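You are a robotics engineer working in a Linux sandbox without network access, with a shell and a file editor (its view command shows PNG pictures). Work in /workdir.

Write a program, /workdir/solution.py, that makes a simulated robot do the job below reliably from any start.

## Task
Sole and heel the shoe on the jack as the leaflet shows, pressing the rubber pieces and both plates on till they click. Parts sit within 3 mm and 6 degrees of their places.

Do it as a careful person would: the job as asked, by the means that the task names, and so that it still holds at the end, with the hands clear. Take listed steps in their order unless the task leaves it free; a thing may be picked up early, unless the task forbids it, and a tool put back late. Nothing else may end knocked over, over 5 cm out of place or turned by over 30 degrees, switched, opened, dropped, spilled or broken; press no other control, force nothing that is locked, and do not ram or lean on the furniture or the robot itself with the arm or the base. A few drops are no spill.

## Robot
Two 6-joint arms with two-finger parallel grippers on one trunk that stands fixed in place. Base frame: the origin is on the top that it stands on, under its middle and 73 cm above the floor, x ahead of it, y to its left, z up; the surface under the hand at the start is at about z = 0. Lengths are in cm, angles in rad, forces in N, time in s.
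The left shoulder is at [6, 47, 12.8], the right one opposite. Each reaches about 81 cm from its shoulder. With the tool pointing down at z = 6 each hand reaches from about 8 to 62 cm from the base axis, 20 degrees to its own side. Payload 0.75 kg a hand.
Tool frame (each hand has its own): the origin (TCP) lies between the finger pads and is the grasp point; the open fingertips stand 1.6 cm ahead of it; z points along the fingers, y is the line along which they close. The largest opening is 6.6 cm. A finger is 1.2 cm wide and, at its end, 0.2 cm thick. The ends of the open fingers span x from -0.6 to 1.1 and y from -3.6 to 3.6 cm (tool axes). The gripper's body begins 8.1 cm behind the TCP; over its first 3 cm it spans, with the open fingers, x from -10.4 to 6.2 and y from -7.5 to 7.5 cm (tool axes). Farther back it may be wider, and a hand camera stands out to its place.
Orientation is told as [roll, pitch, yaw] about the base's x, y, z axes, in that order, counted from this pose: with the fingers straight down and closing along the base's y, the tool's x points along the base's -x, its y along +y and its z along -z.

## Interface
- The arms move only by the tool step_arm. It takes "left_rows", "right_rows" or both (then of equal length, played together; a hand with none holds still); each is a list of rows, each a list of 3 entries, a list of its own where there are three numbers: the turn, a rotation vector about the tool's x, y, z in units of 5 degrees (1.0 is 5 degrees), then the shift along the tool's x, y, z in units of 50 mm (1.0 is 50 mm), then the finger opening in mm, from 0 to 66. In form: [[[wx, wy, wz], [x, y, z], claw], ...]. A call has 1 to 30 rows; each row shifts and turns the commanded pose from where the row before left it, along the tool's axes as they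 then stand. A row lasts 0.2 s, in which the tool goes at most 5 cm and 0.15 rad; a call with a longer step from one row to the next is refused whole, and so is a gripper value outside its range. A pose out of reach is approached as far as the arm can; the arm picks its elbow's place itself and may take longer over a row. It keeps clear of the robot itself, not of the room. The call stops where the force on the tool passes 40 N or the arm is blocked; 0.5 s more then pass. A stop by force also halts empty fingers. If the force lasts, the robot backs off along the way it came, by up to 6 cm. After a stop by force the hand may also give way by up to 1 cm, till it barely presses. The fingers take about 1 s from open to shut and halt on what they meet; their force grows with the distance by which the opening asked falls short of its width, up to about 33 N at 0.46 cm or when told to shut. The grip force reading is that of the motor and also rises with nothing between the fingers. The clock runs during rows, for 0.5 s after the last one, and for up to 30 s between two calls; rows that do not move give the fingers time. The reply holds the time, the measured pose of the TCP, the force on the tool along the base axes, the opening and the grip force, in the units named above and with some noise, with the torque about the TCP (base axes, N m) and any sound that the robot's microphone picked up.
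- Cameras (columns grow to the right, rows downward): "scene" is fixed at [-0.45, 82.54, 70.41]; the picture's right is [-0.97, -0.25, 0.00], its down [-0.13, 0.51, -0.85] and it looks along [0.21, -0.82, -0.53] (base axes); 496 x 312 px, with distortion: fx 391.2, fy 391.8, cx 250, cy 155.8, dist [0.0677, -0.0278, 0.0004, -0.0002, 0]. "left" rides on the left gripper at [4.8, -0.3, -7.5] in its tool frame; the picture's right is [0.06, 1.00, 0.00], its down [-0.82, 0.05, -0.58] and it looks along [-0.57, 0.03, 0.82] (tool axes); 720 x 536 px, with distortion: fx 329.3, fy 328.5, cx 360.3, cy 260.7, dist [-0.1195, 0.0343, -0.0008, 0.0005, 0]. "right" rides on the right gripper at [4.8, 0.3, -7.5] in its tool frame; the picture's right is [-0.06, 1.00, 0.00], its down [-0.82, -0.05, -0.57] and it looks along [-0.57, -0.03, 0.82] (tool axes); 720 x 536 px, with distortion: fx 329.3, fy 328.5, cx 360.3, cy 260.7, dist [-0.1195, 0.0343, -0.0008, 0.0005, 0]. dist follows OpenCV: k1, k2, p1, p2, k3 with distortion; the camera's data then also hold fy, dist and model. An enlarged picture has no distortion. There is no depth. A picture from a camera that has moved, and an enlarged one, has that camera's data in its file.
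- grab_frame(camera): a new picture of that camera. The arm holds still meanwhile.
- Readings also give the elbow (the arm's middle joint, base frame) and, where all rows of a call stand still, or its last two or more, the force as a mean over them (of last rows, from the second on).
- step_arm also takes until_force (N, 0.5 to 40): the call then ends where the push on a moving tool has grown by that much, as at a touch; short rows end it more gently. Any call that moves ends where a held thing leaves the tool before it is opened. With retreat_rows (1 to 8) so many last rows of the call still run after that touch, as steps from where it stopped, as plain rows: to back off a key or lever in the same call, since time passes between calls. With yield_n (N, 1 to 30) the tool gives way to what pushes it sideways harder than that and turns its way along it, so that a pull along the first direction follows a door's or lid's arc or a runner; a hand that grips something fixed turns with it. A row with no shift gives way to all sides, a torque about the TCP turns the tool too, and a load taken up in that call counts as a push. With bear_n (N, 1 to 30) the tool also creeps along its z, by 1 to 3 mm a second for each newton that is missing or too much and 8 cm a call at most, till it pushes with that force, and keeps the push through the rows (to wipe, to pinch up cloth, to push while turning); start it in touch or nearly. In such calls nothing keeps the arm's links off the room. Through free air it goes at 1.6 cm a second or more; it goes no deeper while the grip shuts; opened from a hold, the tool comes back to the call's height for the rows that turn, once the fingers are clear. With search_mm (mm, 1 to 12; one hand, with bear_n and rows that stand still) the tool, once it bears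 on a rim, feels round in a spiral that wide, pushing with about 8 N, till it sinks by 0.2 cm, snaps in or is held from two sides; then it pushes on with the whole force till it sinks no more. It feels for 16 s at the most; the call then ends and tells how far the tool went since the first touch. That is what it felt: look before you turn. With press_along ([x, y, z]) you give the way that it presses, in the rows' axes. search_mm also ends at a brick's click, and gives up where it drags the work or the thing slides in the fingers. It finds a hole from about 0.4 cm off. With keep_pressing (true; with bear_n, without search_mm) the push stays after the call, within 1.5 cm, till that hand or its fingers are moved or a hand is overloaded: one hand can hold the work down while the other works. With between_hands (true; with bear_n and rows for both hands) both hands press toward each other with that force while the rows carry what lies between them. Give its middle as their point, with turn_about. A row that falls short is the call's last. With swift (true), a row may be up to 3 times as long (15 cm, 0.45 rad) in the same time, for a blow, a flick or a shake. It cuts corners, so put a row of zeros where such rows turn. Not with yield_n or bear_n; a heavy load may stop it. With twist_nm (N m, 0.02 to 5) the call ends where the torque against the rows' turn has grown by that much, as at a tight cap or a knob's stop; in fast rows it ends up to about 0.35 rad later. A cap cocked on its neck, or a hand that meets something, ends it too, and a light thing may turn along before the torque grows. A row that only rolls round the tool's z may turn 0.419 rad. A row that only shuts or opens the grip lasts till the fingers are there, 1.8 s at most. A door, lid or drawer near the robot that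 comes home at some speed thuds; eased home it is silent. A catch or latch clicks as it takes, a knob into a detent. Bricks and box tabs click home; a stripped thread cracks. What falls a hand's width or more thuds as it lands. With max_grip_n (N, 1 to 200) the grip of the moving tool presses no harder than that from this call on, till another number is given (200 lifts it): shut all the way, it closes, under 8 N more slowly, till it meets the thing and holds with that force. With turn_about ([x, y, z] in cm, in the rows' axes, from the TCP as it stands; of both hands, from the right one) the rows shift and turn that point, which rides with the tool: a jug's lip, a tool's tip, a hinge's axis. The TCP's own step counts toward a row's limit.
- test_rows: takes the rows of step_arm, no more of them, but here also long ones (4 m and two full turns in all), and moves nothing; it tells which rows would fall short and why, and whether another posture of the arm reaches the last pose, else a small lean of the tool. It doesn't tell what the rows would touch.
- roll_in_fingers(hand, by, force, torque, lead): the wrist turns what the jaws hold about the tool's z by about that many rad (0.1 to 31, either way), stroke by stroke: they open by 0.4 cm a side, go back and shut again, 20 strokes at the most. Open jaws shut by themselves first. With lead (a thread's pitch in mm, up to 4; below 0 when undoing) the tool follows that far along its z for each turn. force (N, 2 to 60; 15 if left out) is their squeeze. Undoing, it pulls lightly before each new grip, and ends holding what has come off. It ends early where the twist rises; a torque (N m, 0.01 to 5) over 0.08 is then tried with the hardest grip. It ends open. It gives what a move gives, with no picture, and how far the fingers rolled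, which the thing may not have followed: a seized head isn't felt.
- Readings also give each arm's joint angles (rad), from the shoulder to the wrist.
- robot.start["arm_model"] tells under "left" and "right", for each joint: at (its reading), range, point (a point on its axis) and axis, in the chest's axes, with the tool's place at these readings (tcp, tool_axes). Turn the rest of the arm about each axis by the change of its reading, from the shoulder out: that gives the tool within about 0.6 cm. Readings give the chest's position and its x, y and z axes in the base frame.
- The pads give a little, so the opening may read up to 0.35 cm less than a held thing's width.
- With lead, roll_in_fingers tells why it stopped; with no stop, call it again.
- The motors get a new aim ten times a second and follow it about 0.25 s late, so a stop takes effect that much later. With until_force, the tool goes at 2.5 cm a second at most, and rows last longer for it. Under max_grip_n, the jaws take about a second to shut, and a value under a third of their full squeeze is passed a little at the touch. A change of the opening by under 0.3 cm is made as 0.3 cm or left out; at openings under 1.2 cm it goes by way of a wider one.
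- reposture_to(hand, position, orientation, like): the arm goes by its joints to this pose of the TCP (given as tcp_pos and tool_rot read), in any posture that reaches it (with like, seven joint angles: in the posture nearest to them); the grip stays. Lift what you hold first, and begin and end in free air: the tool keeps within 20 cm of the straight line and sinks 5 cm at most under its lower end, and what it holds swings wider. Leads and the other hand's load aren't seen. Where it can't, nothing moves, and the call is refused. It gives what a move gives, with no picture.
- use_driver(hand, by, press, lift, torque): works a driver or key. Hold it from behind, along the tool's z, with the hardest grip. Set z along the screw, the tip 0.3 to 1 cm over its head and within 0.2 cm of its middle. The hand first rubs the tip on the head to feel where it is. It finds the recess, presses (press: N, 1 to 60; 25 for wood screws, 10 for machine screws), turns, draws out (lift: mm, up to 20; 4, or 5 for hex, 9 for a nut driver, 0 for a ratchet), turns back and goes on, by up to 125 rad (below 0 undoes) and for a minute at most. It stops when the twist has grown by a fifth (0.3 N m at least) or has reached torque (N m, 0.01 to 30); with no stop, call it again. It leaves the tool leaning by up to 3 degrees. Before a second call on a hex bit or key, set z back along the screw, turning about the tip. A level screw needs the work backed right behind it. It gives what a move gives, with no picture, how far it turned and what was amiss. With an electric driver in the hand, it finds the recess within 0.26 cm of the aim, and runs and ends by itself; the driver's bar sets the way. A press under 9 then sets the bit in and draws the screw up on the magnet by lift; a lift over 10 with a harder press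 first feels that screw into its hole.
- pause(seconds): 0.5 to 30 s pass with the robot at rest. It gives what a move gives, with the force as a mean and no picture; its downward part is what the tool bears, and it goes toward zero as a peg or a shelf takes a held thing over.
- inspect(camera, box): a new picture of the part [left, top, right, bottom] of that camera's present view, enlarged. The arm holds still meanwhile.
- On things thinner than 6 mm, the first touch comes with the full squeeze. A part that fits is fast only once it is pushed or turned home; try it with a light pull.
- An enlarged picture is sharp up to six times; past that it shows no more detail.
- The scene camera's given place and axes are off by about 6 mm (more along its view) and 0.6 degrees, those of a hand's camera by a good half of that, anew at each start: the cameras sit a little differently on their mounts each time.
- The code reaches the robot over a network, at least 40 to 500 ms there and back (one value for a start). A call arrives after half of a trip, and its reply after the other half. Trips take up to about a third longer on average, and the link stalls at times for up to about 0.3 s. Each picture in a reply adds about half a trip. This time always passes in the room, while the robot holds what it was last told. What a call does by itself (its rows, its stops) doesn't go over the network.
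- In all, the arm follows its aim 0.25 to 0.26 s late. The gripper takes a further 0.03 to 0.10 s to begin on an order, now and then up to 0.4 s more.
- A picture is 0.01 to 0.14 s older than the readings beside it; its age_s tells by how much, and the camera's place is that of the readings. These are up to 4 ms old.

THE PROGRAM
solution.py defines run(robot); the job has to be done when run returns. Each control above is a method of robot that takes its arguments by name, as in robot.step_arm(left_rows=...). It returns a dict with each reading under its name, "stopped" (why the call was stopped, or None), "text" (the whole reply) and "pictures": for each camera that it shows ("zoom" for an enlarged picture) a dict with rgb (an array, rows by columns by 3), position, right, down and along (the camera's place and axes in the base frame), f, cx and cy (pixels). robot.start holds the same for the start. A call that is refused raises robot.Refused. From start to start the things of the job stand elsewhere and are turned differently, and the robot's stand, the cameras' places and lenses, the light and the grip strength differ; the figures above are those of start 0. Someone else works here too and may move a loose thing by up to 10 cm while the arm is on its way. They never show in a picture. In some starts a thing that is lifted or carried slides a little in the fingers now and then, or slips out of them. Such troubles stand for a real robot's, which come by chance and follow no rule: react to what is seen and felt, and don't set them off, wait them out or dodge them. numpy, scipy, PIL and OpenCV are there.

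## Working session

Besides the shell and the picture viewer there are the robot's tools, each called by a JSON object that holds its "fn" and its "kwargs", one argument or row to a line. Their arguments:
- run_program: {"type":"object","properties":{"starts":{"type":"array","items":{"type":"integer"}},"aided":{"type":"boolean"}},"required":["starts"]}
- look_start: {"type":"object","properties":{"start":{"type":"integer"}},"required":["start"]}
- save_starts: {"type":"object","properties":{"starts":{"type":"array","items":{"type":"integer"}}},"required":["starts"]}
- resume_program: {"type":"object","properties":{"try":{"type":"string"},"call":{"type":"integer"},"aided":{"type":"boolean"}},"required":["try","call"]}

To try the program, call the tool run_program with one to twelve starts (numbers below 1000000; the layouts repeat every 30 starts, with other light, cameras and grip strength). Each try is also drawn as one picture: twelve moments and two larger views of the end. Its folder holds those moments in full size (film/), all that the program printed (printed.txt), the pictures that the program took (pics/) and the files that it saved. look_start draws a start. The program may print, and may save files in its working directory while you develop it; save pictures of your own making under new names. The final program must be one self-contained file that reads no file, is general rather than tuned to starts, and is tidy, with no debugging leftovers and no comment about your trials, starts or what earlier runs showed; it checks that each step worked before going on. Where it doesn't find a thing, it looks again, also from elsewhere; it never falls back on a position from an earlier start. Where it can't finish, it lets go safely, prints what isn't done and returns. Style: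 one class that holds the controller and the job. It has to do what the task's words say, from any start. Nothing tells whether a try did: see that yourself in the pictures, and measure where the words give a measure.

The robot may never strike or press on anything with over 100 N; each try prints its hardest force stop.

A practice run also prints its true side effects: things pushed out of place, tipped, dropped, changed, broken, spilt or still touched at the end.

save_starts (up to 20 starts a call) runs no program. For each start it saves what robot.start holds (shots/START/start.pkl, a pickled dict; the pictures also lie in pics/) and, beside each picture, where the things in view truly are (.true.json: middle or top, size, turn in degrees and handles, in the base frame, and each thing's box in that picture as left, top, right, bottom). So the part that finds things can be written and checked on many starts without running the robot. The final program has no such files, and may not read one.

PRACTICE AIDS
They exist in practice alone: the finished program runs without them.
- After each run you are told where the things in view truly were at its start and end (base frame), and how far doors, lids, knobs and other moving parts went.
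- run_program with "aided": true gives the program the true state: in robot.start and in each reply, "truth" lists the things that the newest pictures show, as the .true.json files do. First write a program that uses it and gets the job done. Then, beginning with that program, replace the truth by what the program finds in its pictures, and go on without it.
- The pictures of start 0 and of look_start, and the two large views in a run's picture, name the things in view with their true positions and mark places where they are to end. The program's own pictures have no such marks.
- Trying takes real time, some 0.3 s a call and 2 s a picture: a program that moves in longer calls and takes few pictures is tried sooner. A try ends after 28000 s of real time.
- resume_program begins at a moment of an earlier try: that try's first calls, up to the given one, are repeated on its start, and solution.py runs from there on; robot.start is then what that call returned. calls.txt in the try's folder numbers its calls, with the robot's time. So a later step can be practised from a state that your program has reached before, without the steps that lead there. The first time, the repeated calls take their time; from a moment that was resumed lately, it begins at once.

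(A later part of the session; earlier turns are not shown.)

```bash
cd /workdir && sed -n 260,470p src/d_control.py; cat src/e_job.py
```

```text
    def take_command(self, arm):
        """Give the arm a known command where it stands, in free air."""
        aim = arm.q + lead(arm.side, arm.q, arm.sense)
        tcp = forward(arm.side, aim)
        try:
            self.note(self.robot.reposture_to(
                hand=arm.name, position=tcp[:3, 3].tolist(), like=np.insert(aim, 2, 0.0).tolist(),
                orientation=Rotation.from_matrix((tcp @ DOWN)[:3, :3]).as_euler("xyz").tolist()))
            arm.aim, arm.trim = aim, np.zeros((2, 6))
        except self.robot.Refused:
            arm.aim = None

    def travel(self, arm, goal):
        if arm.aim is None:
            self.take_command(arm)
        if not self.follow(arm, self.route(arm, goal), rest=1):
            raise Halt(f"the {arm.name} arm was stopped on its way")

    def park(self, arm):
        rest = np.r_[0.0, -0.45, 1.6, 0.0, 1.85, arm.q[5]]
        if np.abs(rest - arm.q).max() > 0.15:
            self.travel(arm, rest)

    def glide(self, arm, goal, pace=1.0, **options):
        """Move the tool along a straight line."""
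        start = self.tool(arm)
        way = twist_between(start, goal, start[:3, 3])
        offset = arm.q - self.joints_for(arm, start)
        count = int(norm(way[3:]) / 1.5 + norm(way[:3]) / 0.15) + 1
        path = [self.joints_for(arm, twisted(start, way * (k + 1) / count, start[:3, 3])) + offset for k in range(count)]
        if np.abs(np.diff([arm.q] + path, axis=0)).max() > 0.8:
            raise Halt(f"the {arm.name} wrist is at its limit")
        return self.follow(arm, path, pace, **options)

    def settle(self, arm, goal, pivot, tolerance, tries=8):
        """Correct the tool in small steps until its miss about pivot is within tolerance (a twist)."""
        for attempt in range(tries + 1):
            miss = twist_between(self.tool(arm), goal, pivot) / tolerance
            self.say("      settle", miss * tolerance, arm.sense)
            if np.abs(miss).max() < 1 or attempt == tries:
                return np.abs(miss).max()
            here = self.corrected(arm.side, arm.q, arm.errors)
            rows = np.array([twist_between(here, self.corrected(arm.side, arm.q + 1e-3 * step, arm.errors), pivot)
                             for step in np.eye(6)]).T * 1e3 / np.array(tolerance)[:, None]
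            rows, wanted = np.vstack([rows, np.diag([90, 90, 40, 25, 25, 15])]), np.r_[miss, np.zeros(6)]
            for kept in ([1, 2], [1], []):
                # The shoulder and the elbow have much play, so they are reversed only where nothing else helps.
                onward = np.isin(np.arange(6), kept) * arm.sense
                step = lsq_linear(rows, wanted, (np.where(onward > 0, 0, -1), np.where(onward < 0, 0, 1))).x
                if np.abs(miss - rows[:6] @ step).max() < 0.8:
                    break
            if not self.follow(arm, [arm.q + step], sway=SWAY, rest=2):
                raise Halt(f"the {arm.name} hand met something")

    def lower(self, arm, goal, insist=False):
        """Go gently down to a pose, or as far as the way is free; gives how far short the tool stays."""
        trim = arm.trim
        for _ in range(1 + insist):
            before = self.tool(arm)[2, 3] - goal[2, 3]
            self.glide(arm, goal, max(0.3, before / 6), sway=SWAY, rest=1, learn=False)
            short = self.tool(arm)[2, 3] - goal[2, 3]
            self.say("      lower", twist_between(self.tool(arm), goal, goal[:3, 3]), arm.force)
            if not 0.1 < short < 0.35:
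                break
            arm.trim = trim + [[0, 0.003, 0, 0, 0, 0], [0] * 6]
        arm.trim = trim
        return short

    def relax(self, arm):
        """Command the hand to where it is, so that it no longer pushes."""
        self.follow(arm, [arm.q], learn=False)

    def grip(self, arm, opening, **options):
        arm.opening = float(np.clip(opening, 0, OPEN))
        if abs(arm.opening - arm.gap) > 0.1 or options:
            self.send(arm, [(np.eye(4), arm.opening)], **options)

    # ------------------------------------------------------------------------ looking

    def photo(self, arm, around=None, bare=False):
        """A picture by the hand's camera, enlarged to some points if they are given."""
        height, width = arm.lens["rgb"].shape[:2]
        box = [0, 0, width, height]
        if around is not None:
            local = carry(inv(self.tool(arm) @ arm.mount), around)
            ray = np.clip(local[:, :2] / np.maximum(local[:, 2:], 0.5), -1.3, 1.3)
            square = np.square(ray).sum(axis=1, keepdims=True)
            ray *= 1 + arm.lens["dist"][0] * square + arm.lens["dist"][1] * square**2
            place = np.clip(ray * arm.lens["f"] + [arm.lens["cx"], arm.lens["cy"]], 0, box[2:])
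            half = np.array(box[2:]) / 2 * np.clip(((np.ptp(place, axis=0) + 40) / box[2:]).max(), 0.25, 1.0)
            middle = np.clip((place.min(axis=0) + place.max(axis=0)) / 2, half, box[2:] - half)
            box = [int(round(value)) for value in np.r_[middle - half, middle + half]]
        picture = self.listen(self.robot.inspect(camera=arm.name, box=box))["pictures"]["zoom"]
        tool = self.tool(arm)
        view = Record(arm=arm, q=arm.q, read=arm.read, tool=tool, pose=tool @ arm.mount, f=picture["f"],
                      centre=np.array([picture["cx"], picture["cy"]]), faint=2.0, table=arm.table,
                      shade=0.2 if around is None else 1.0,
                      image=cv2.GaussianBlur(picture["rgb"].astype(np.float32), (0, 0), 0.7),
                      hidden=np.zeros(picture["rgb"].shape[:2], np.uint8))
        if not bare:
            self.hide_fingers(view)
        return view

    def imagine(self, arm, tool):
        """What the camera would have in sight with the tool at this pose."""
        view = Record(arm=arm, tool=tool, pose=tool @ arm.mount, f=0.9 * arm.lens["f"],
                      centre=np.array([arm.lens["cx"], arm.lens["cy"]]),
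                      hidden=np.zeros(arm.lens["rgb"].shape[:2], np.uint8))
        self.hide_fingers(view)
        if arm.held is not None:
            hide_part(view, arm.held.part, tool @ arm.held.pose)
        return view

    @staticmethod
    def hide_fingers(view):
        for hull in both_fingers(FINGER_HULL, view.arm.gap).reshape(2, -1, 3):
            corners = project(view, carry(view.tool, hull)).astype(np.float32)
            hide(view, cv2.convexHull(corners)[:, 0], 3 + view.f / 120)
        height, width = view.hidden.shape
        cv2.rectangle(view.hidden, (0, 0), (width - 1, height - 1), 255, 8)

    def vantage(self, arm, target, distance, headings=None, aslant=0.0):
        """Joint angles from which the camera sees a point, nearly from above and without much travel."""
        blocks = self.blocks(arm)
        ray = arm.mount[:3, :3] @ unit(np.array([0, -0.35, 1]))
        options = []
        for yaw in np.arange(12) * np.pi / 6 if headings is None else headings:
            for pitch, roll in itertools.product(np.arange(-0.75, 0.8, 0.25), (0, -0.3, 0.3, -0.6, 0.6)):
                tool = turn(z=yaw) @ turn(y=pitch) @ turn(x=roll) @ DOWN
                sight = tool[:3, :3] @ ray
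                tool[:3, 3] = target - distance * sight - tool[:3, :3] @ arm.mount[:3, 3]
                q = self.joints_for(arm, tool)
                if in_range(q, 0.05):
                    options.append((3 * (np.arccos(-sight[2]) - aslant) ** 2 + 0.08 * norm(q - arm.q), q, sight))
        for _, q, sight in sorted(options, key=lambda option: option[0]):
            line = target - np.outer(np.arange(4, distance, 1.5), sight)
            if self.clearance(arm, q, blocks) > 2.0 and gaps(blocks, line).min() > 0.5:
                return q
        return None

    def mount_camera(self, arm):
        """Measure how the camera sits on the hand, by the fingers in its picture."""
        view = self.photo(arm, bare=True)
        fingers = find_fingers(view, view.tool, arm.gap)
        if fingers.support > 0.6:
            arm.mount = inv(fingers.pose) @ view.pose
            view.pose = view.tool @ arm.mount
        self.hide_fingers(view)
        return view, fingers.support > 0.6

    def seek_shoe(self, view, half, yaws):
        """Search a picture for the bare shoe, and calibrate the arms with it; false if it is not there."""
        guesses = [pose for height in (0, -1.5, 1.5)
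                   for pose in sweep(view, SHOE, [shift(z=height) @ self.shoe @ SHOE.seat], half, yaws, 2)]
        spread = [0.06] * 3 + [2.0] * 3
        fits = [fit(view, SHOE, guess, spread, 1.2) for guess in guesses]
        best = fit(view, SHOE, max(fits, key=lambda result: result.support * result.seen).pose, spread, 0.5)
        if best.support < 0.6 or best.seen < 0.4:
            return False
        shoe = best.pose @ inv(SHOE.seat)
        doubt = inv(best.information / 4 + np.diag([100, 100, 100, 0.1, 0.1, 0.1])) + np.diag(SIGHTING_SPREAD**2)
        self.sightings.append(Record(side=view.arm.side, q=view.q, read=view.read, shoe=inv(view.tool) @ shoe, doubt=doubt))
        if len(self.sightings) == 1:
            self.shoe = upright(shoe)
        self.calibrate()
        return True

    def find_shoe(self):
        for arm in self.arms:
            self.grip(arm, OPEN)
            self.park(arm)
        for arm, y in ((self.right, 0), (self.left, 6), (self.right, -10), (self.left, 15)):
            q = self.vantage(arm, np.array([25.0, y, 17.5]), 28, (0, np.pi), 0.2)
            if q is not None:
                self.travel(arm, q)
                view, _ = self.mount_camera(arm)
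                self.shoe = shift(25, y, SEAT_HEIGHT)
                if self.seek_shoe(view, (14, 18), np.arange(0, 2 * np.pi, np.pi / 40)):
                    return
                self.park(arm)
        raise Halt("the shoe was not found")

    def learn_arms(self):
        """Let each arm look at the shoe from all round."""
        for arm in self.arms[::-1]:
            self.park(self.other(arm))
            mounted, before = False, len(self.sightings)
            for k in (0, 1, 2, 3, 0.5, 2.5):
                if k % 1 and len(self.sightings) >= before + 3:
                    break
                self.furniture["shoe"] = self.shoe_blocks()
                target = carry(self.shoe, (-5 * np.cos(k * np.pi / 2), 0, 1.5))
                heading = turn_of(self.shoe)[2] + k * np.pi / 2
                q = self.vantage(arm, target, 21, (heading - 0.2, heading, heading + 0.2))
                if q is None:
                    continue
                self.travel(arm, q)
                view, mounted = (self.photo(arm), True) if mounted else self.mount_camera(arm)
                if mounted:
                    self.seek_shoe(view, (4, 4), np.arange(-0.16, 0.17, 0.04))
            if len(self.sightings) < before + 2:
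                raise Halt(f"the {arm.name} hand could not see the shoe")
        self.furniture["shoe"] = self.shoe_blocks()

    def shoe_blocks(self):
        found = [block(self.shoe, (-12.6, -4.7, -SEAT_HEIGHT), (12.6, 4.7, 1.5 - SEAT_HEIGHT)),
                 block(self.shoe, (-11, -3, -SEAT_HEIGHT), (11, 3, -3))] + blocks_of(SHOE, self.shoe @ SHOE.seat, 7.5)
        for pins, top in ((HEEL_PINS, HEEL_PIN_TOP), (TOE_PINS, TOE_PIN_TOP)):
            found.append(block(self.shoe, (*np.min(pins, axis=0) - PIN_RADIUS, 0), (*np.max(pins, axis=0) + PIN_RADIUS, top)))
        return found

    # ------------------------------------------------------------------------ finding the things

    def go_look(self, arm, target, distance, headings=None, aslant=0.0):
        """Bring a hand's camera to look at a point; false if it cannot get there."""
        self.park(self.other(arm))
        q = self.vantage(arm, np.array(target, float), distance, headings, aslant)
        if q is not None:
            self.grip(arm, OPEN)
            self.travel(arm, q)
        return q is not None

    def find_leaflet(self):
        stands = [shift(x, -22) @ turn(z=yaw) for x in np.arange(45, 69, 3) for yaw in np.arange(-2.0, -1.1, 0.14)]
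        for y in (-26, -12, -38):
            if self.go_look(self.right, (46, y, 9), 42, (0.0,), 0.8):
                view = self.photo(self.right)
                guesses = sweep(view, LEAFLET, [stand @ LEAFLET_FACE for stand in stands], (26, 0.5), (0.0,), 5)
                best = max((fit(view, LEAFLET, guess, [0.01, 0.01, 0.1, 2.5, 2.5, 0.3], 1.5) for guess in guesses),
                           key=lambda result: result.support * min(result.seen, 0.6))
                self.say("leaflet", best.support, best.seen, (best.pose @ inv(LEAFLET_FACE))[:3, 3], np.degrees(turn_of(best.pose @ inv(LEAFLET_FACE))))
                if best.support > 0.55 and best.seen > 0.3:
                    self.furniture["leaflet"] = [block(best.pose, (-21.5, -14.5, -10), (21.5, 14.5, 0.5))]
                    self.screens.append(carry(best.pose, LEAFLET.rim))
                    return

    def table_view(self, arm, around=None):
        """A picture in which the shoe, its jack and the leaflet are blanked out."""
        view = self.photo(arm, around)
        top = carry(self.shoe @ SHOE.seat, SHOE.rim[::4])
        for screen in self.screens + [np.vstack([top, top * [1, 1, 0] + [0, 0, 1.5]])]:
            if carry(inv(view.pose), screen)[:, 2].min() > 1:
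                hide(view, cv2.convexHull(project(view, screen).astype(np.float32))[:, 0], 3)
        return view

    def survey(self, spots):
        """Look down at some places of the table, and keep what may be parts as hints."""
        views = []
        for spot in spots:
            for arm in self.arms if spot[1] > 0 else self.arms[::-1]:
                if self.go_look(arm, (*spot, 1.0), 34, (0.0, np.pi)):
                    views.append((spot, self.table_view(arm)))
                    break
        grid = np.array([(x, y, 0.0) for x in range(8, 50, 2) for y in range(-56, 58, 2)])
        for arm in self.arms:
            tones = [tone(pixels_at(view.image, project(view, grid))[in_sight(view, grid), 0])
                     for _, view in views if view.arm is arm]
            if arm.table is None and tones:
                arm.table = np.median(np.vstack(tones), axis=0)
        kinds = {thing.part.name: thing.part for thing in self.things if not thing.done}
        for spot, view in views:
            view.table = view.arm.table
            for part in kinds.values():
                self.hints += [Record(part=part, pose=result.pose, merit=result.merit)
                               for result in search(view, part, [shift(*spot, 1.2)], (22, 22)) if result.merit > 0.35]
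        self.assign()
        return views

    def assign(self):
        """Give each thing that is missing the best hint that no other thing accounts for."""
        def accounts_for(thing, hint):
            inner = carry(hint.pose, hint.part.inner)
            if thing.part.name == hint.part.name and hint.part is not OUTSOLE:
                return norm(thing.pose[:2, 3] - hint.pose[:2, 3]) < 2.5 or under(thing.part, thing.pose, inner).mean() > 0.3
            return under(thing.part, thing.pose, inner, 0.3).mean() > 0.7 and (hint.merit < 0.7 or hint.part.colour is thing.part.colour)

        for hint in sorted(self.hints, key=lambda hint: -hint.merit - 0.3 * (hint.part is OUTSOLE)):
            known = [thing for thing in self.things if thing.pose is not None]
            wanted = [thing for thing in self.things if thing.pose is None and thing.part.name == hint.part.name]
            if wanted and not any(accounts_for(thing, hint) for thing in known):
                wanted[0].pose, wanted[0].view = hint.pose, None
                self.say("assign", hint.part.name, "%.2f" % hint.merit, hint.pose[:3, 3], "%.0f" % np.degrees(slant(hint.pose)))

    def find_boards(self, views):
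        """The boards that the parts lie on, with their posts, are things to keep clear of."""
        results = [result for spot, view in views for result in search(view, BOARD, [shift(*spot)], (22, 22))]
        boards = []
        for result in sorted(results, key=lambda result: -result.merit):
            if result.merit > 0.45 and all(norm(result.pose[:3, 3] - board[:3, 3]) > 17.5 for board in boards):
                boards.append(shift(z=-result.pose[2, 3]) @ upright(result.pose))
                self.say("board", result.merit, result.pose[:3, 3])
        self.furniture["boards"] = [block(board, (-14, -9, 0), (14, 9, BOARD.thick)) for board in boards[:2]]
        for board in boards[:2]:
            ways = [board, board @ turn(z=np.pi)]
            fits = [[fit(view, POSTS, way, [0.01, 0.01, 0.03, 0.3, 0.3, 0.2], 0.5) for _, view in views] for way in ways]
            merits = [sum(one.support * one.seen for one in way) / (0.3 + sum(one.seen for one in way)) for way in fits]
            self.say("posts", merits)
            if max(merits) > 0.3:
                self.furniture["posts"] += [block(ways[np.argmax(merits)], (a, b, 0), (c, d, top))
                                            for a, b, c, d, top in SOLE_POSTS]
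```

```bash
cd /workdir && sed -n 1,330p src/e_job2.py
```

```text
    def forget(self, thing):
        """A thing is not, or no longer, where it was thought to be."""
        self.hints = [hint for hint in self.hints if hint.part.name != thing.part.name
                      or norm(hint.pose[:2, 3] - thing.pose[:2, 3]) > 2.5]
        thing.last, thing.pose, thing.view = thing.pose, None, None

    def look_at(self, target, distance, aslant=0.0):
        """Bring the camera of whichever hand gets there to look at a point; gives that arm, or None."""
        for arm in self.arms if target[1] > 0 else self.arms[::-1]:
            if self.go_look(arm, target, distance, None, aslant):
                return arm
        return None

    def seek_on_shoe(self, thing):
        """Look whether a thing that was lost over the shoe lies on it."""
        part, seat = thing.part, self.shoe @ self.seat_of(thing.part)
        arm = self.look_at(seat[:3, 3], 14 + part.size, 0.25)
        if arm is not None:
            view = self.photo(arm, carry(seat, part.rim + 5 * unit(part.rim * [1, 1, 0])))
            guesses = [(seat, 1.5), (shift(z=1.0) @ seat, 5.0), (shift(*thing.last[:2, 3] - seat[:2, 3], 2.2) @ seat, 5.0)]
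            best = max((recognise(view, part, guess, half) for guess, half in guesses), key=lambda result: result.merit)
            self.say("on shoe", view.n, "merit %.2f colour %.2f" % (best.merit, best.colour), (inv(seat) @ best.pose)[:3, 3])
            # The bare shoe has the outsole's shape and colour, but it shows the shank.
            shank = judge(view, SHANK, self.shoe @ SHANK.seat, [0.01] * 3 + [0.2] * 3, 0.3)
            bare = part is OUTSOLE and shank.colour > 0.3 and under(part, best.pose, [shank.pose[:3, 3]])[0]
            if best.merit > 0.55 and best.colour > 0.3 and best.pose[2, 3] > seat[2, 3] - 2 and not bare:
                absorb(thing, view, best)

    def seek(self, thing):
        """Look for a thing until there is a hint of it: first about where it last was, then all over."""
        if thing.pose is not None:
            return
        spots = SPOTS[6:] + SPOTS[:6]
        if thing.last is not None:
            x, y, z = thing.last[:3, 3]
            if z > SEAT_HEIGHT - 2 and gaps(self.furniture["shoe"], np.array([[x, y, SEAT_HEIGHT]]))[0] < 4:
                self.seek_on_shoe(thing)
                x, y, _ = carry(self.shoe, carry(inv(self.shoe), (x, y, 0)) * [1, 0, 0])
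                near = [carry(shift(x, y) @ turn(z=turn_of(self.shoe)[2]), (0, side, 0))[:2] for side in (12, -11)]
            else:
                near = [(x, y)]
            spots = near + sorted(spots, key=lambda spot: norm(np.subtract(spot, (x, y))))
        for spot in spots:
            if thing.pose is not None:
                return
            self.survey([spot])
        if thing.pose is None:
            raise Missing(f"the {thing.part.name} was not found")

    def examine(self, arm, thing, half):
        """Measure a loose thing from where the hand is; false if it is not seen there."""
        part = thing.part
        around = carry(thing.pose, part.rim + half * unit(part.rim * [1, 1, 0]))
        view = self.photo(arm, around) if thing.pose[2, 3] > SEAT_HEIGHT - 3 else self.table_view(arm, around)
        result = recognise(view, part, thing.pose, half)
        self.say("examine", view.n, part.name, "merit %.2f sup %.2f seen %.2f" % (result.merit, result.support, result.seen), result.pose[:3, 3], "slant %.1f" % np.degrees(slant(result.pose)))
        if result.merit > 0.45:
            absorb(thing, view, result)
            thing.support = result.support
        return result.merit > 0.45

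    # ------------------------------------------------------------------------ planning how to hold a thing

    def seat_of(self, part):
        """A part's place in the shoe frame; one with pegs follows the layer that has the holes for them."""
        if not part.pegs:
            return part.seat
        base, _ = footing(self.layers, part)
        return base.pose @ inv(base.part.seat) @ part.seat

    def efforts(self, holds, pose, blocks=None, among=True, inertia=0.0):
        """What each hold of a part at this pose costs each arm; infinite where it cannot be had.

        Given blocks, the room for the hand counts too, and only the holds marked in among are looked at.
        inertia is the cost of moving the joints there.
        """
        tools = pose @ holds.tool
        costs = []
        for arm in self.arms:
            q, above = self.joints_for(arm, tools), self.joints_for(arm, shift(z=3) @ tools)
            possible = in_range(q, 0.08) & in_range(above, 0.06) & (tools[:, 2, 2] < -0.55)
            costs.append(np.where(possible, strain(above) + inertia * norm(above - arm.q, axis=1), np.inf))
        costs = np.where(among, costs, np.inf)
        for side, k in np.argwhere(np.isfinite(costs)) if blocks else ():
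            arm, opening = self.arms[side], min(holds.width[k] + 1.0, OPEN)
            sunk = max(-gaps([TABLE] + self.furniture["boards"], tools[None, k, :3, 3])[0], 0)
            way = [pose @ holds.gate[k] @ shift(z=-4), shift(z=0.45 + sunk) @ tools[k]]
            way += [shift(z=0.45 + sunk) @ pose @ holds.gate[k]] * bool((holds.gate[k] != holds.tool[k]).any())
            room = min(self.clearance(arm, self.joints_for(arm, tool), blocks, opening, slack=0.8) for tool in way)
            costs[side, k] += 2 * max(1.2 - room, 0) if room > 0.85 else np.inf
        return costs

    def waysides(self, thing, blocks):
        """Places to put a thing down: its pose when let go, its pose at rest, and whether it is dragged there.

        A thing that lies on its side or face is let go at such a slant that it falls the right way up.
        """
        part = thing.part
        body = np.vstack([part.rim[::4], part.inner])
        hindrance = min(gaps(blocks, carry(shift(z=0.6) @ thing.pose, body)).min(), 0.0)
        for distance, way in itertools.product((2.5, 5), np.arange(8) * np.pi / 4):
            pose = shift(distance * np.cos(way), distance * np.sin(way)) @ thing.pose
            if part is OUTSOLE and gaps(blocks, carry(shift(z=0.6) @ pose, body)).min() >= hindrance:
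                yield pose, pose, True
        slants = [np.eye(4)]
        if min(slant(thing.pose @ twin) for twin in part.twins) > 1.1:
            slants = [turn(*sign * np.array(axis)) for axis in ((0.95, 0), (1.3, 0), (0, 1.3)) for sign in (1, -1)]
        lowered = [shift(z=part.pegs - carry(lie, part.rim)[:, 2].min()) @ lie for lie in [part.lies[0]] + [
            lean @ part.lies[0] for lean in slants]]
        others = [entry for entry in blocks if entry is not TABLE]
        for x, y, yaw in itertools.product(range(13, 48, 4), range(-40, 41, 4), np.arange(12) * np.pi / 6):
            place = shift(x, y) @ turn(z=yaw)
            points = carry(place @ lowered[0], body)
            if points[:, 0].min() > 7 and gaps(others, points).min() > 1.2 + 2 * (len(slants) > 1):
                for lie, twin in itertools.product(lowered[1:], part.twins[:2]):
                    yield place @ lie @ twin, place @ lowered[0], False

    def plan(self, thing, aside=False):
        """The best arm and hold to bring a thing to its seat, or else to a place on the way; None if there is none.

        With aside, the thing is only to be got out of the way.
        """
        part, holds = thing.part, thing.holds
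        blocks = [TABLE] + self.standing(thing)
        start = holds.cost + self.efforts(holds, thing.pose, blocks, holds.up @ thing.pose[2, :3] > 0.55, 0.04)
        if np.isinf(start).all():
            return None
        seats = [self.seat_of(part) @ twin for twin in part.twins]
        ends = np.array([self.efforts(holds, self.shoe @ seat, blocks, holds.firm & (holds.up @ seat[2, :3] > 0.9))
                         for seat in seats])

        def choice(costs, **more):
            side, k = np.unravel_index(costs.argmin(), costs.shape)
            return Record(arm=self.arms[side], tool=holds.tool[k], gate=holds.gate[k], width=holds.width[k],
                          up=holds.up[k], cost=costs.min(), **more)

        best = min((choice(start + end, seat=seat) for seat, end in zip(seats, ends)), key=lambda plan: plan.cost)
        best.cost = np.inf if aside else best.cost
        onward = holds.cost + ends.min(axis=0)

        def by_way_of(release, rest, dragged, blocks=None):
            first = start + self.efforts(holds, release, blocks, np.isfinite(start) & (holds.firm | dragged))
            second = onward + self.efforts(holds, rest, blocks, np.isfinite(onward) & (holds.up @ rest[2, :3] > 0.55))
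            return choice(0.5 * first + second.min() + DETOUR + 0.005 * norm(rest[:3, 3] - thing.pose[:3, 3]),
                          seat=None, goal=release, dragged=dragged)

        if best.cost > DETOUR + 0.3:
            ways = [way for way in self.waysides(thing, blocks) if not aside or norm(way[1][:3, 3] - thing.pose[:3, 3]) > 12]
            for least, k in sorted((by_way_of(*way).cost, k) for k, way in enumerate(ways))[:150]:
                if least > best.cost - 0.1:
                    break
                best = min(best, by_way_of(*ways[k], blocks), key=lambda plan: plan.cost)
        return best if np.isfinite(best.cost) else None

    # ------------------------------------------------------------------------ taking a thing

    def approach(self, thing, aside):
        """Hover over a thing and measure it from two sides; gives the plan to take it, or None."""
        plan = self.plan(thing, aside)
        if plan is None:
            arm = self.look_at(thing.pose[:3, 3], 14 + thing.part.size, 0.3)
            if arm is not None and self.examine(arm, thing, 2.5):
                plan = self.plan(thing, aside)
            elif not self.neighbours(thing):
                self.forget(thing)
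                raise Halt(f"the {thing.part.name} is not where it was")
        for _ in range(3):
            if plan is None:
                break
            arm, before = plan.arm, thing.pose @ plan.tool
            self.say("plan", thing.part.name, arm.name, "cost %.2f" % plan.cost, "tilt %.0f" % np.degrees(np.arccos(-(plan.up @ plan.tool[:3, 2]))), plan.tool[:3, 3], "w %.2f" % plan.width, "" if plan.seat is not None else ("via", plan.goal[:3, 3], plan.dragged))
            self.park(self.other(arm))
            arm.opening = OPEN
            blocks, seen = self.blocks(arm), 0
            for side in (2.2, -2.2):
                for share, back in ((1, 5), (1, 8), (0, 5), (0, 8)):
                    q = self.joints_for(arm, before @ shift(0, side * share, -back))
                    if in_range(q) and self.clearance(arm, q, blocks, OPEN) > 1.0:
                        self.travel(arm, q)
                        seen += self.examine(arm, thing, 1.0 if seen else 2.5)
                        break
            if not seen:
                self.forget(thing)
                raise Halt(f"the {thing.part.name} is not where it was")
            plan = self.plan(thing, aside)
            if plan is not None and plan.arm is arm and norm(turn_of(inv(before) @ thing.pose @ plan.tool)) < 0.6:
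                break
        return plan

    def neighbours(self, thing):
        """The loose things that lie on or against this one, the nearest first."""
        rim = carry(thing.pose, thing.part.rim[::3])
        shares = [(under(other.part, other.pose, rim, 1.0).mean(), other) for other in self.things
                  if other is not thing and other.pose is not None and not other.done]
        return [other for share, other in sorted(shares, key=lambda entry: -entry[0]) if share > 0.1]

    def pick(self, thing, plan):
        arm, part = plan.arm, thing.part

        def over(height):
            return thing.pose @ shift(*height * plan.up) @ plan.gate

        arm.opening = min(plan.width + 1.0, OPEN)
        self.travel(arm, self.joints_for(arm, over(part.thick + 1.0)))
        before = thing.pose
        if not self.examine(arm, thing, 1.0) or departure(part, thing.pose, before) > 1.5:
            raise Halt(f"the {part.name} has moved")
        thing.pose = min((thing.pose @ twin for twin in part.twins), key=lambda pose: norm(pose - before))
        pivot = over(0)[:3, 3]
        self.settle(arm, over(part.thick + 0.4), pivot, [0.015] * 3 + [0.08, 0.08, 0.3])
        short = self.lower(arm, over(0), True)
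        if short < -0.12:
            self.settle(arm, over(0), pivot, [0.03] * 3 + [0.12, 0.12, 0.07], 3)
        astride = short < part.thick - part.bite
        if astride and part.gate is not None:
            self.glide(arm, thing.pose @ plan.tool, 0.6, rest=1, learn=False)
            self.settle(arm, thing.pose @ plan.tool, pivot, [0.04] * 3 + [0.25, 0.25, 0.1], 3)
        tool = self.tool(arm)
        self.say("at part", twist_between(tool, thing.pose @ plan.tool, pivot), arm.force)
        if astride:
            self.grip(arm, 0.0)
        self.say("gripped", arm.gap, plan.width, twist_between(self.tool(arm), tool, pivot), arm.force)
        if arm.opening > 0 or not max(plan.width - 0.85, 0.1) < arm.gap < plan.width + 0.35:
            thing.view = None
            raise Halt(f"the fingers missed the {part.name}")
        # The closing fingers centre the part and set its sides along their pads.
        pinch = inv(tool) @ thing.pose @ plan.tool
        pinch = shift(pinch[0, 3], 0, pinch[2, 3]) @ turn(y=turn_of(pinch)[1])
        arm.held = Record(thing=thing, part=part, pose=pinch @ inv(plan.tool), width=plan.width, gap=arm.gap,
                          origin=thing.pose, taken=self.tool(arm))
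        self.forget(thing)
        lift = 1.0 if plan.seat is None and plan.dragged else 3.3
        rim = carry(thing.last, part.rim)
        nearest = tower_gaps(arm.side, rim).argmin()
        away = unit((rim[nearest] - shoulder(arm.side)) * [1, 1, 0]) * np.clip(1.5 - tower_gaps(arm.side, rim)[nearest], 0, lift)
        self.glide(arm, shift(*lift * unit(thing.last[:3, :3] @ plan.up + [0, 0, 1]) + away) @ self.tool(arm))

    def swivels(self, thing):
        """Ways to turn a thing about its middle by a push at its rim, as (cost, angle, arm, the tool's pose on it, outward)."""
        part, pose = thing.part, thing.pose
        others = self.standing(thing)
        for angle in (-0.9, -0.55, 0.55, 0.9):
            swept = np.vstack([carry(pose @ turn(z=angle * share), part.rim[::2] + [0, 0, part.thick]) for share in (0.5, 1)])
            thing.pose = pose @ turn(z=angle)
            plan = self.plan(thing) if gaps(others, swept).min() > 0.2 else None
            thing.pose = pose
            if plan is None:
                continue
            lever = minimum_filter1d(np.cross(part.out, part.rim)[:, 2] * np.sign(angle), 7, mode="wrap")
            for k in np.flatnonzero((lever == maximum_filter1d(lever, 5, mode="wrap")) & (lever > 0.6 * lever.max())):
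                touches = touches_at(part.rim[k] + 0.5 * part.out[k] + [0, 0, part.bite], np.arange(-0.6, 0.61, 0.3))
                touches.gate = shift(*0.6 * part.out[k]) @ touches.tool
                costs = touches.cost + sum(self.efforts(touches, at, [TABLE] + others, touches.tool[:, :3, 2] @ part.out[k] < 0.1)
                                           for at in (pose, pose @ turn(z=angle)))
                side, way = np.unravel_index(costs.argmin(), costs.shape)
                if np.isfinite(costs.min()):
                    yield Record(cost=plan.cost + 0.3 * costs.min() + 0.3 * abs(angle), angle=angle, arm=self.arms[side],
                                 tool=touches.tool[way], gate=touches.gate[way])

    def swivel(self, thing):
        """Turn a thing that cannot be taken as it lies, with the shut fingertips; gives the arm that did it."""
        push = min(self.swivels(thing), key=lambda way: way.cost, default=None)
        if push is None:
            raise Halt(f"there is no hold on the {thing.part.name}")
        arm, height = push.arm, thing.part.thick + 1.5
        self.say("swivel", arm.name, push.angle, "cost %.2f" % push.cost, push.tool[:3, 3], push.tool[:3, 2])
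        self.park(self.other(arm))
        arm.opening = OPEN
        self.travel(arm, self.joints_for(arm, shift(z=height + 1.5) @ thing.pose @ push.gate))
        self.examine(arm, thing, 1.0)
        arm.opening = 0.0
        self.glide(arm, shift(z=height) @ thing.pose @ push.gate, 0.3)
        self.settle(arm, shift(z=height - 0.5) @ thing.pose @ push.gate, carry(thing.pose, push.gate[:3, 3]), [0.05] * 3 + [0.2] * 3)
        self.lower(arm, thing.pose @ push.gate)
        for angle in np.linspace(0, push.angle, 4):
            self.glide(arm, thing.pose @ turn(z=angle) @ push.tool, 0.4, learn=False)
        thing.pose, thing.view = thing.pose @ turn(z=push.angle), None
        self.glide(arm, thing.pose @ push.gate, learn=False)
        self.glide(arm, shift(z=3) @ self.tool(arm))
        return arm

    def put_down(self, arm, tool, dragged=False):
        """Set the held thing on the table, with the tool at this pose."""
        if dragged:
            self.glide(arm, shift(z=1.0) @ tool)
        else:
            self.travel(arm, self.joints_for(arm, shift(z=2.5) @ tool))
        self.lower(arm, shift(z=0.1) @ tool)

    def let_go(self, arm):
        opening = arm.held.width + 0.55
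        thing = self.lose(arm)
        thing.pose = thing.last
        self.grip(arm, opening)
        self.glide(arm, shift(z=1.5) @ self.tool(arm), 1.5)
        arm.opening = OPEN
        self.glide(arm, shift(z=2.5) @ self.tool(arm), 2.0)

    # ------------------------------------------------------------------------ setting it on the shoe

    def check_hold(self, view):
        """Measure how the held part sits in the fingers, where it may have slid or drooped."""
        arm, held = view.arm, view.arm.held
        own = Record(**{**vars(view), "pose": arm.mount})
        shape = squeezed(held.part, min((arm.gap + 0.09) / held.width, 1.0)) if held.part.soft else held.part
        best = judge(own, shape, held.pose, [0.008, 0.08, 0.03, 0.15, 0.03, 0.04], 0.15)
        if best.support < 0.78:
            spread = [0.02, 0.06, 0.05, 0.3, 0.05, 0.15]
            moves = [turn(y=droop) for droop in np.arange(-0.75, 0.76, 0.6 / max(held.part.size, 6))]
            moves += [shift(x=slide) for slide in np.arange(-1.5, 1.6, 0.3)]
            fits = [judge(own, shape, move @ held.pose, spread, 0.25) for move in moves]
            other = max(fits, key=lambda result: result.support * min(result.seen, 0.15))
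            other = polish(own, shape, other, spread) if other.merit > 0 else other
            best = other if other.support > best.support + 0.05 else best
        self.say("hold", view.n, "sup %.2f seen %.2f" % (best.support, best.seen), twist_between(held.pose, best.pose, np.zeros(3)))
        if best.support < 0.5:
            raise Halt(f"the {held.part.name} cannot be made out in the fingers")
        held.pose = best.pose

    def check_shoe(self, view, part, leeway):
        """Measure the shoe by the layer that a part is to rest on; false if too little of that is seen.

        The layer has play on the pins, so where those are in sight they tell how it lies on them.
        """
        base, model = footing(self.layers, part)
        result = fit(view, model, upright(self.shoe) @ base.pose, [0.002, 0.002, 0.05 * leeway] + [leeway] * 3, 0.1 + 0.6 * leeway)
        self.say("shoe", view.n, "sup %.2f seen %.2f" % (result.support, result.seen), twist_between(self.shoe @ base.pose, result.pose, carry(self.shoe, part.seat[:3, 3])))
        if result.support < 0.55 or result.seen < 0.15:
            return False
        shoe = result.pose @ inv(base.pose)
```

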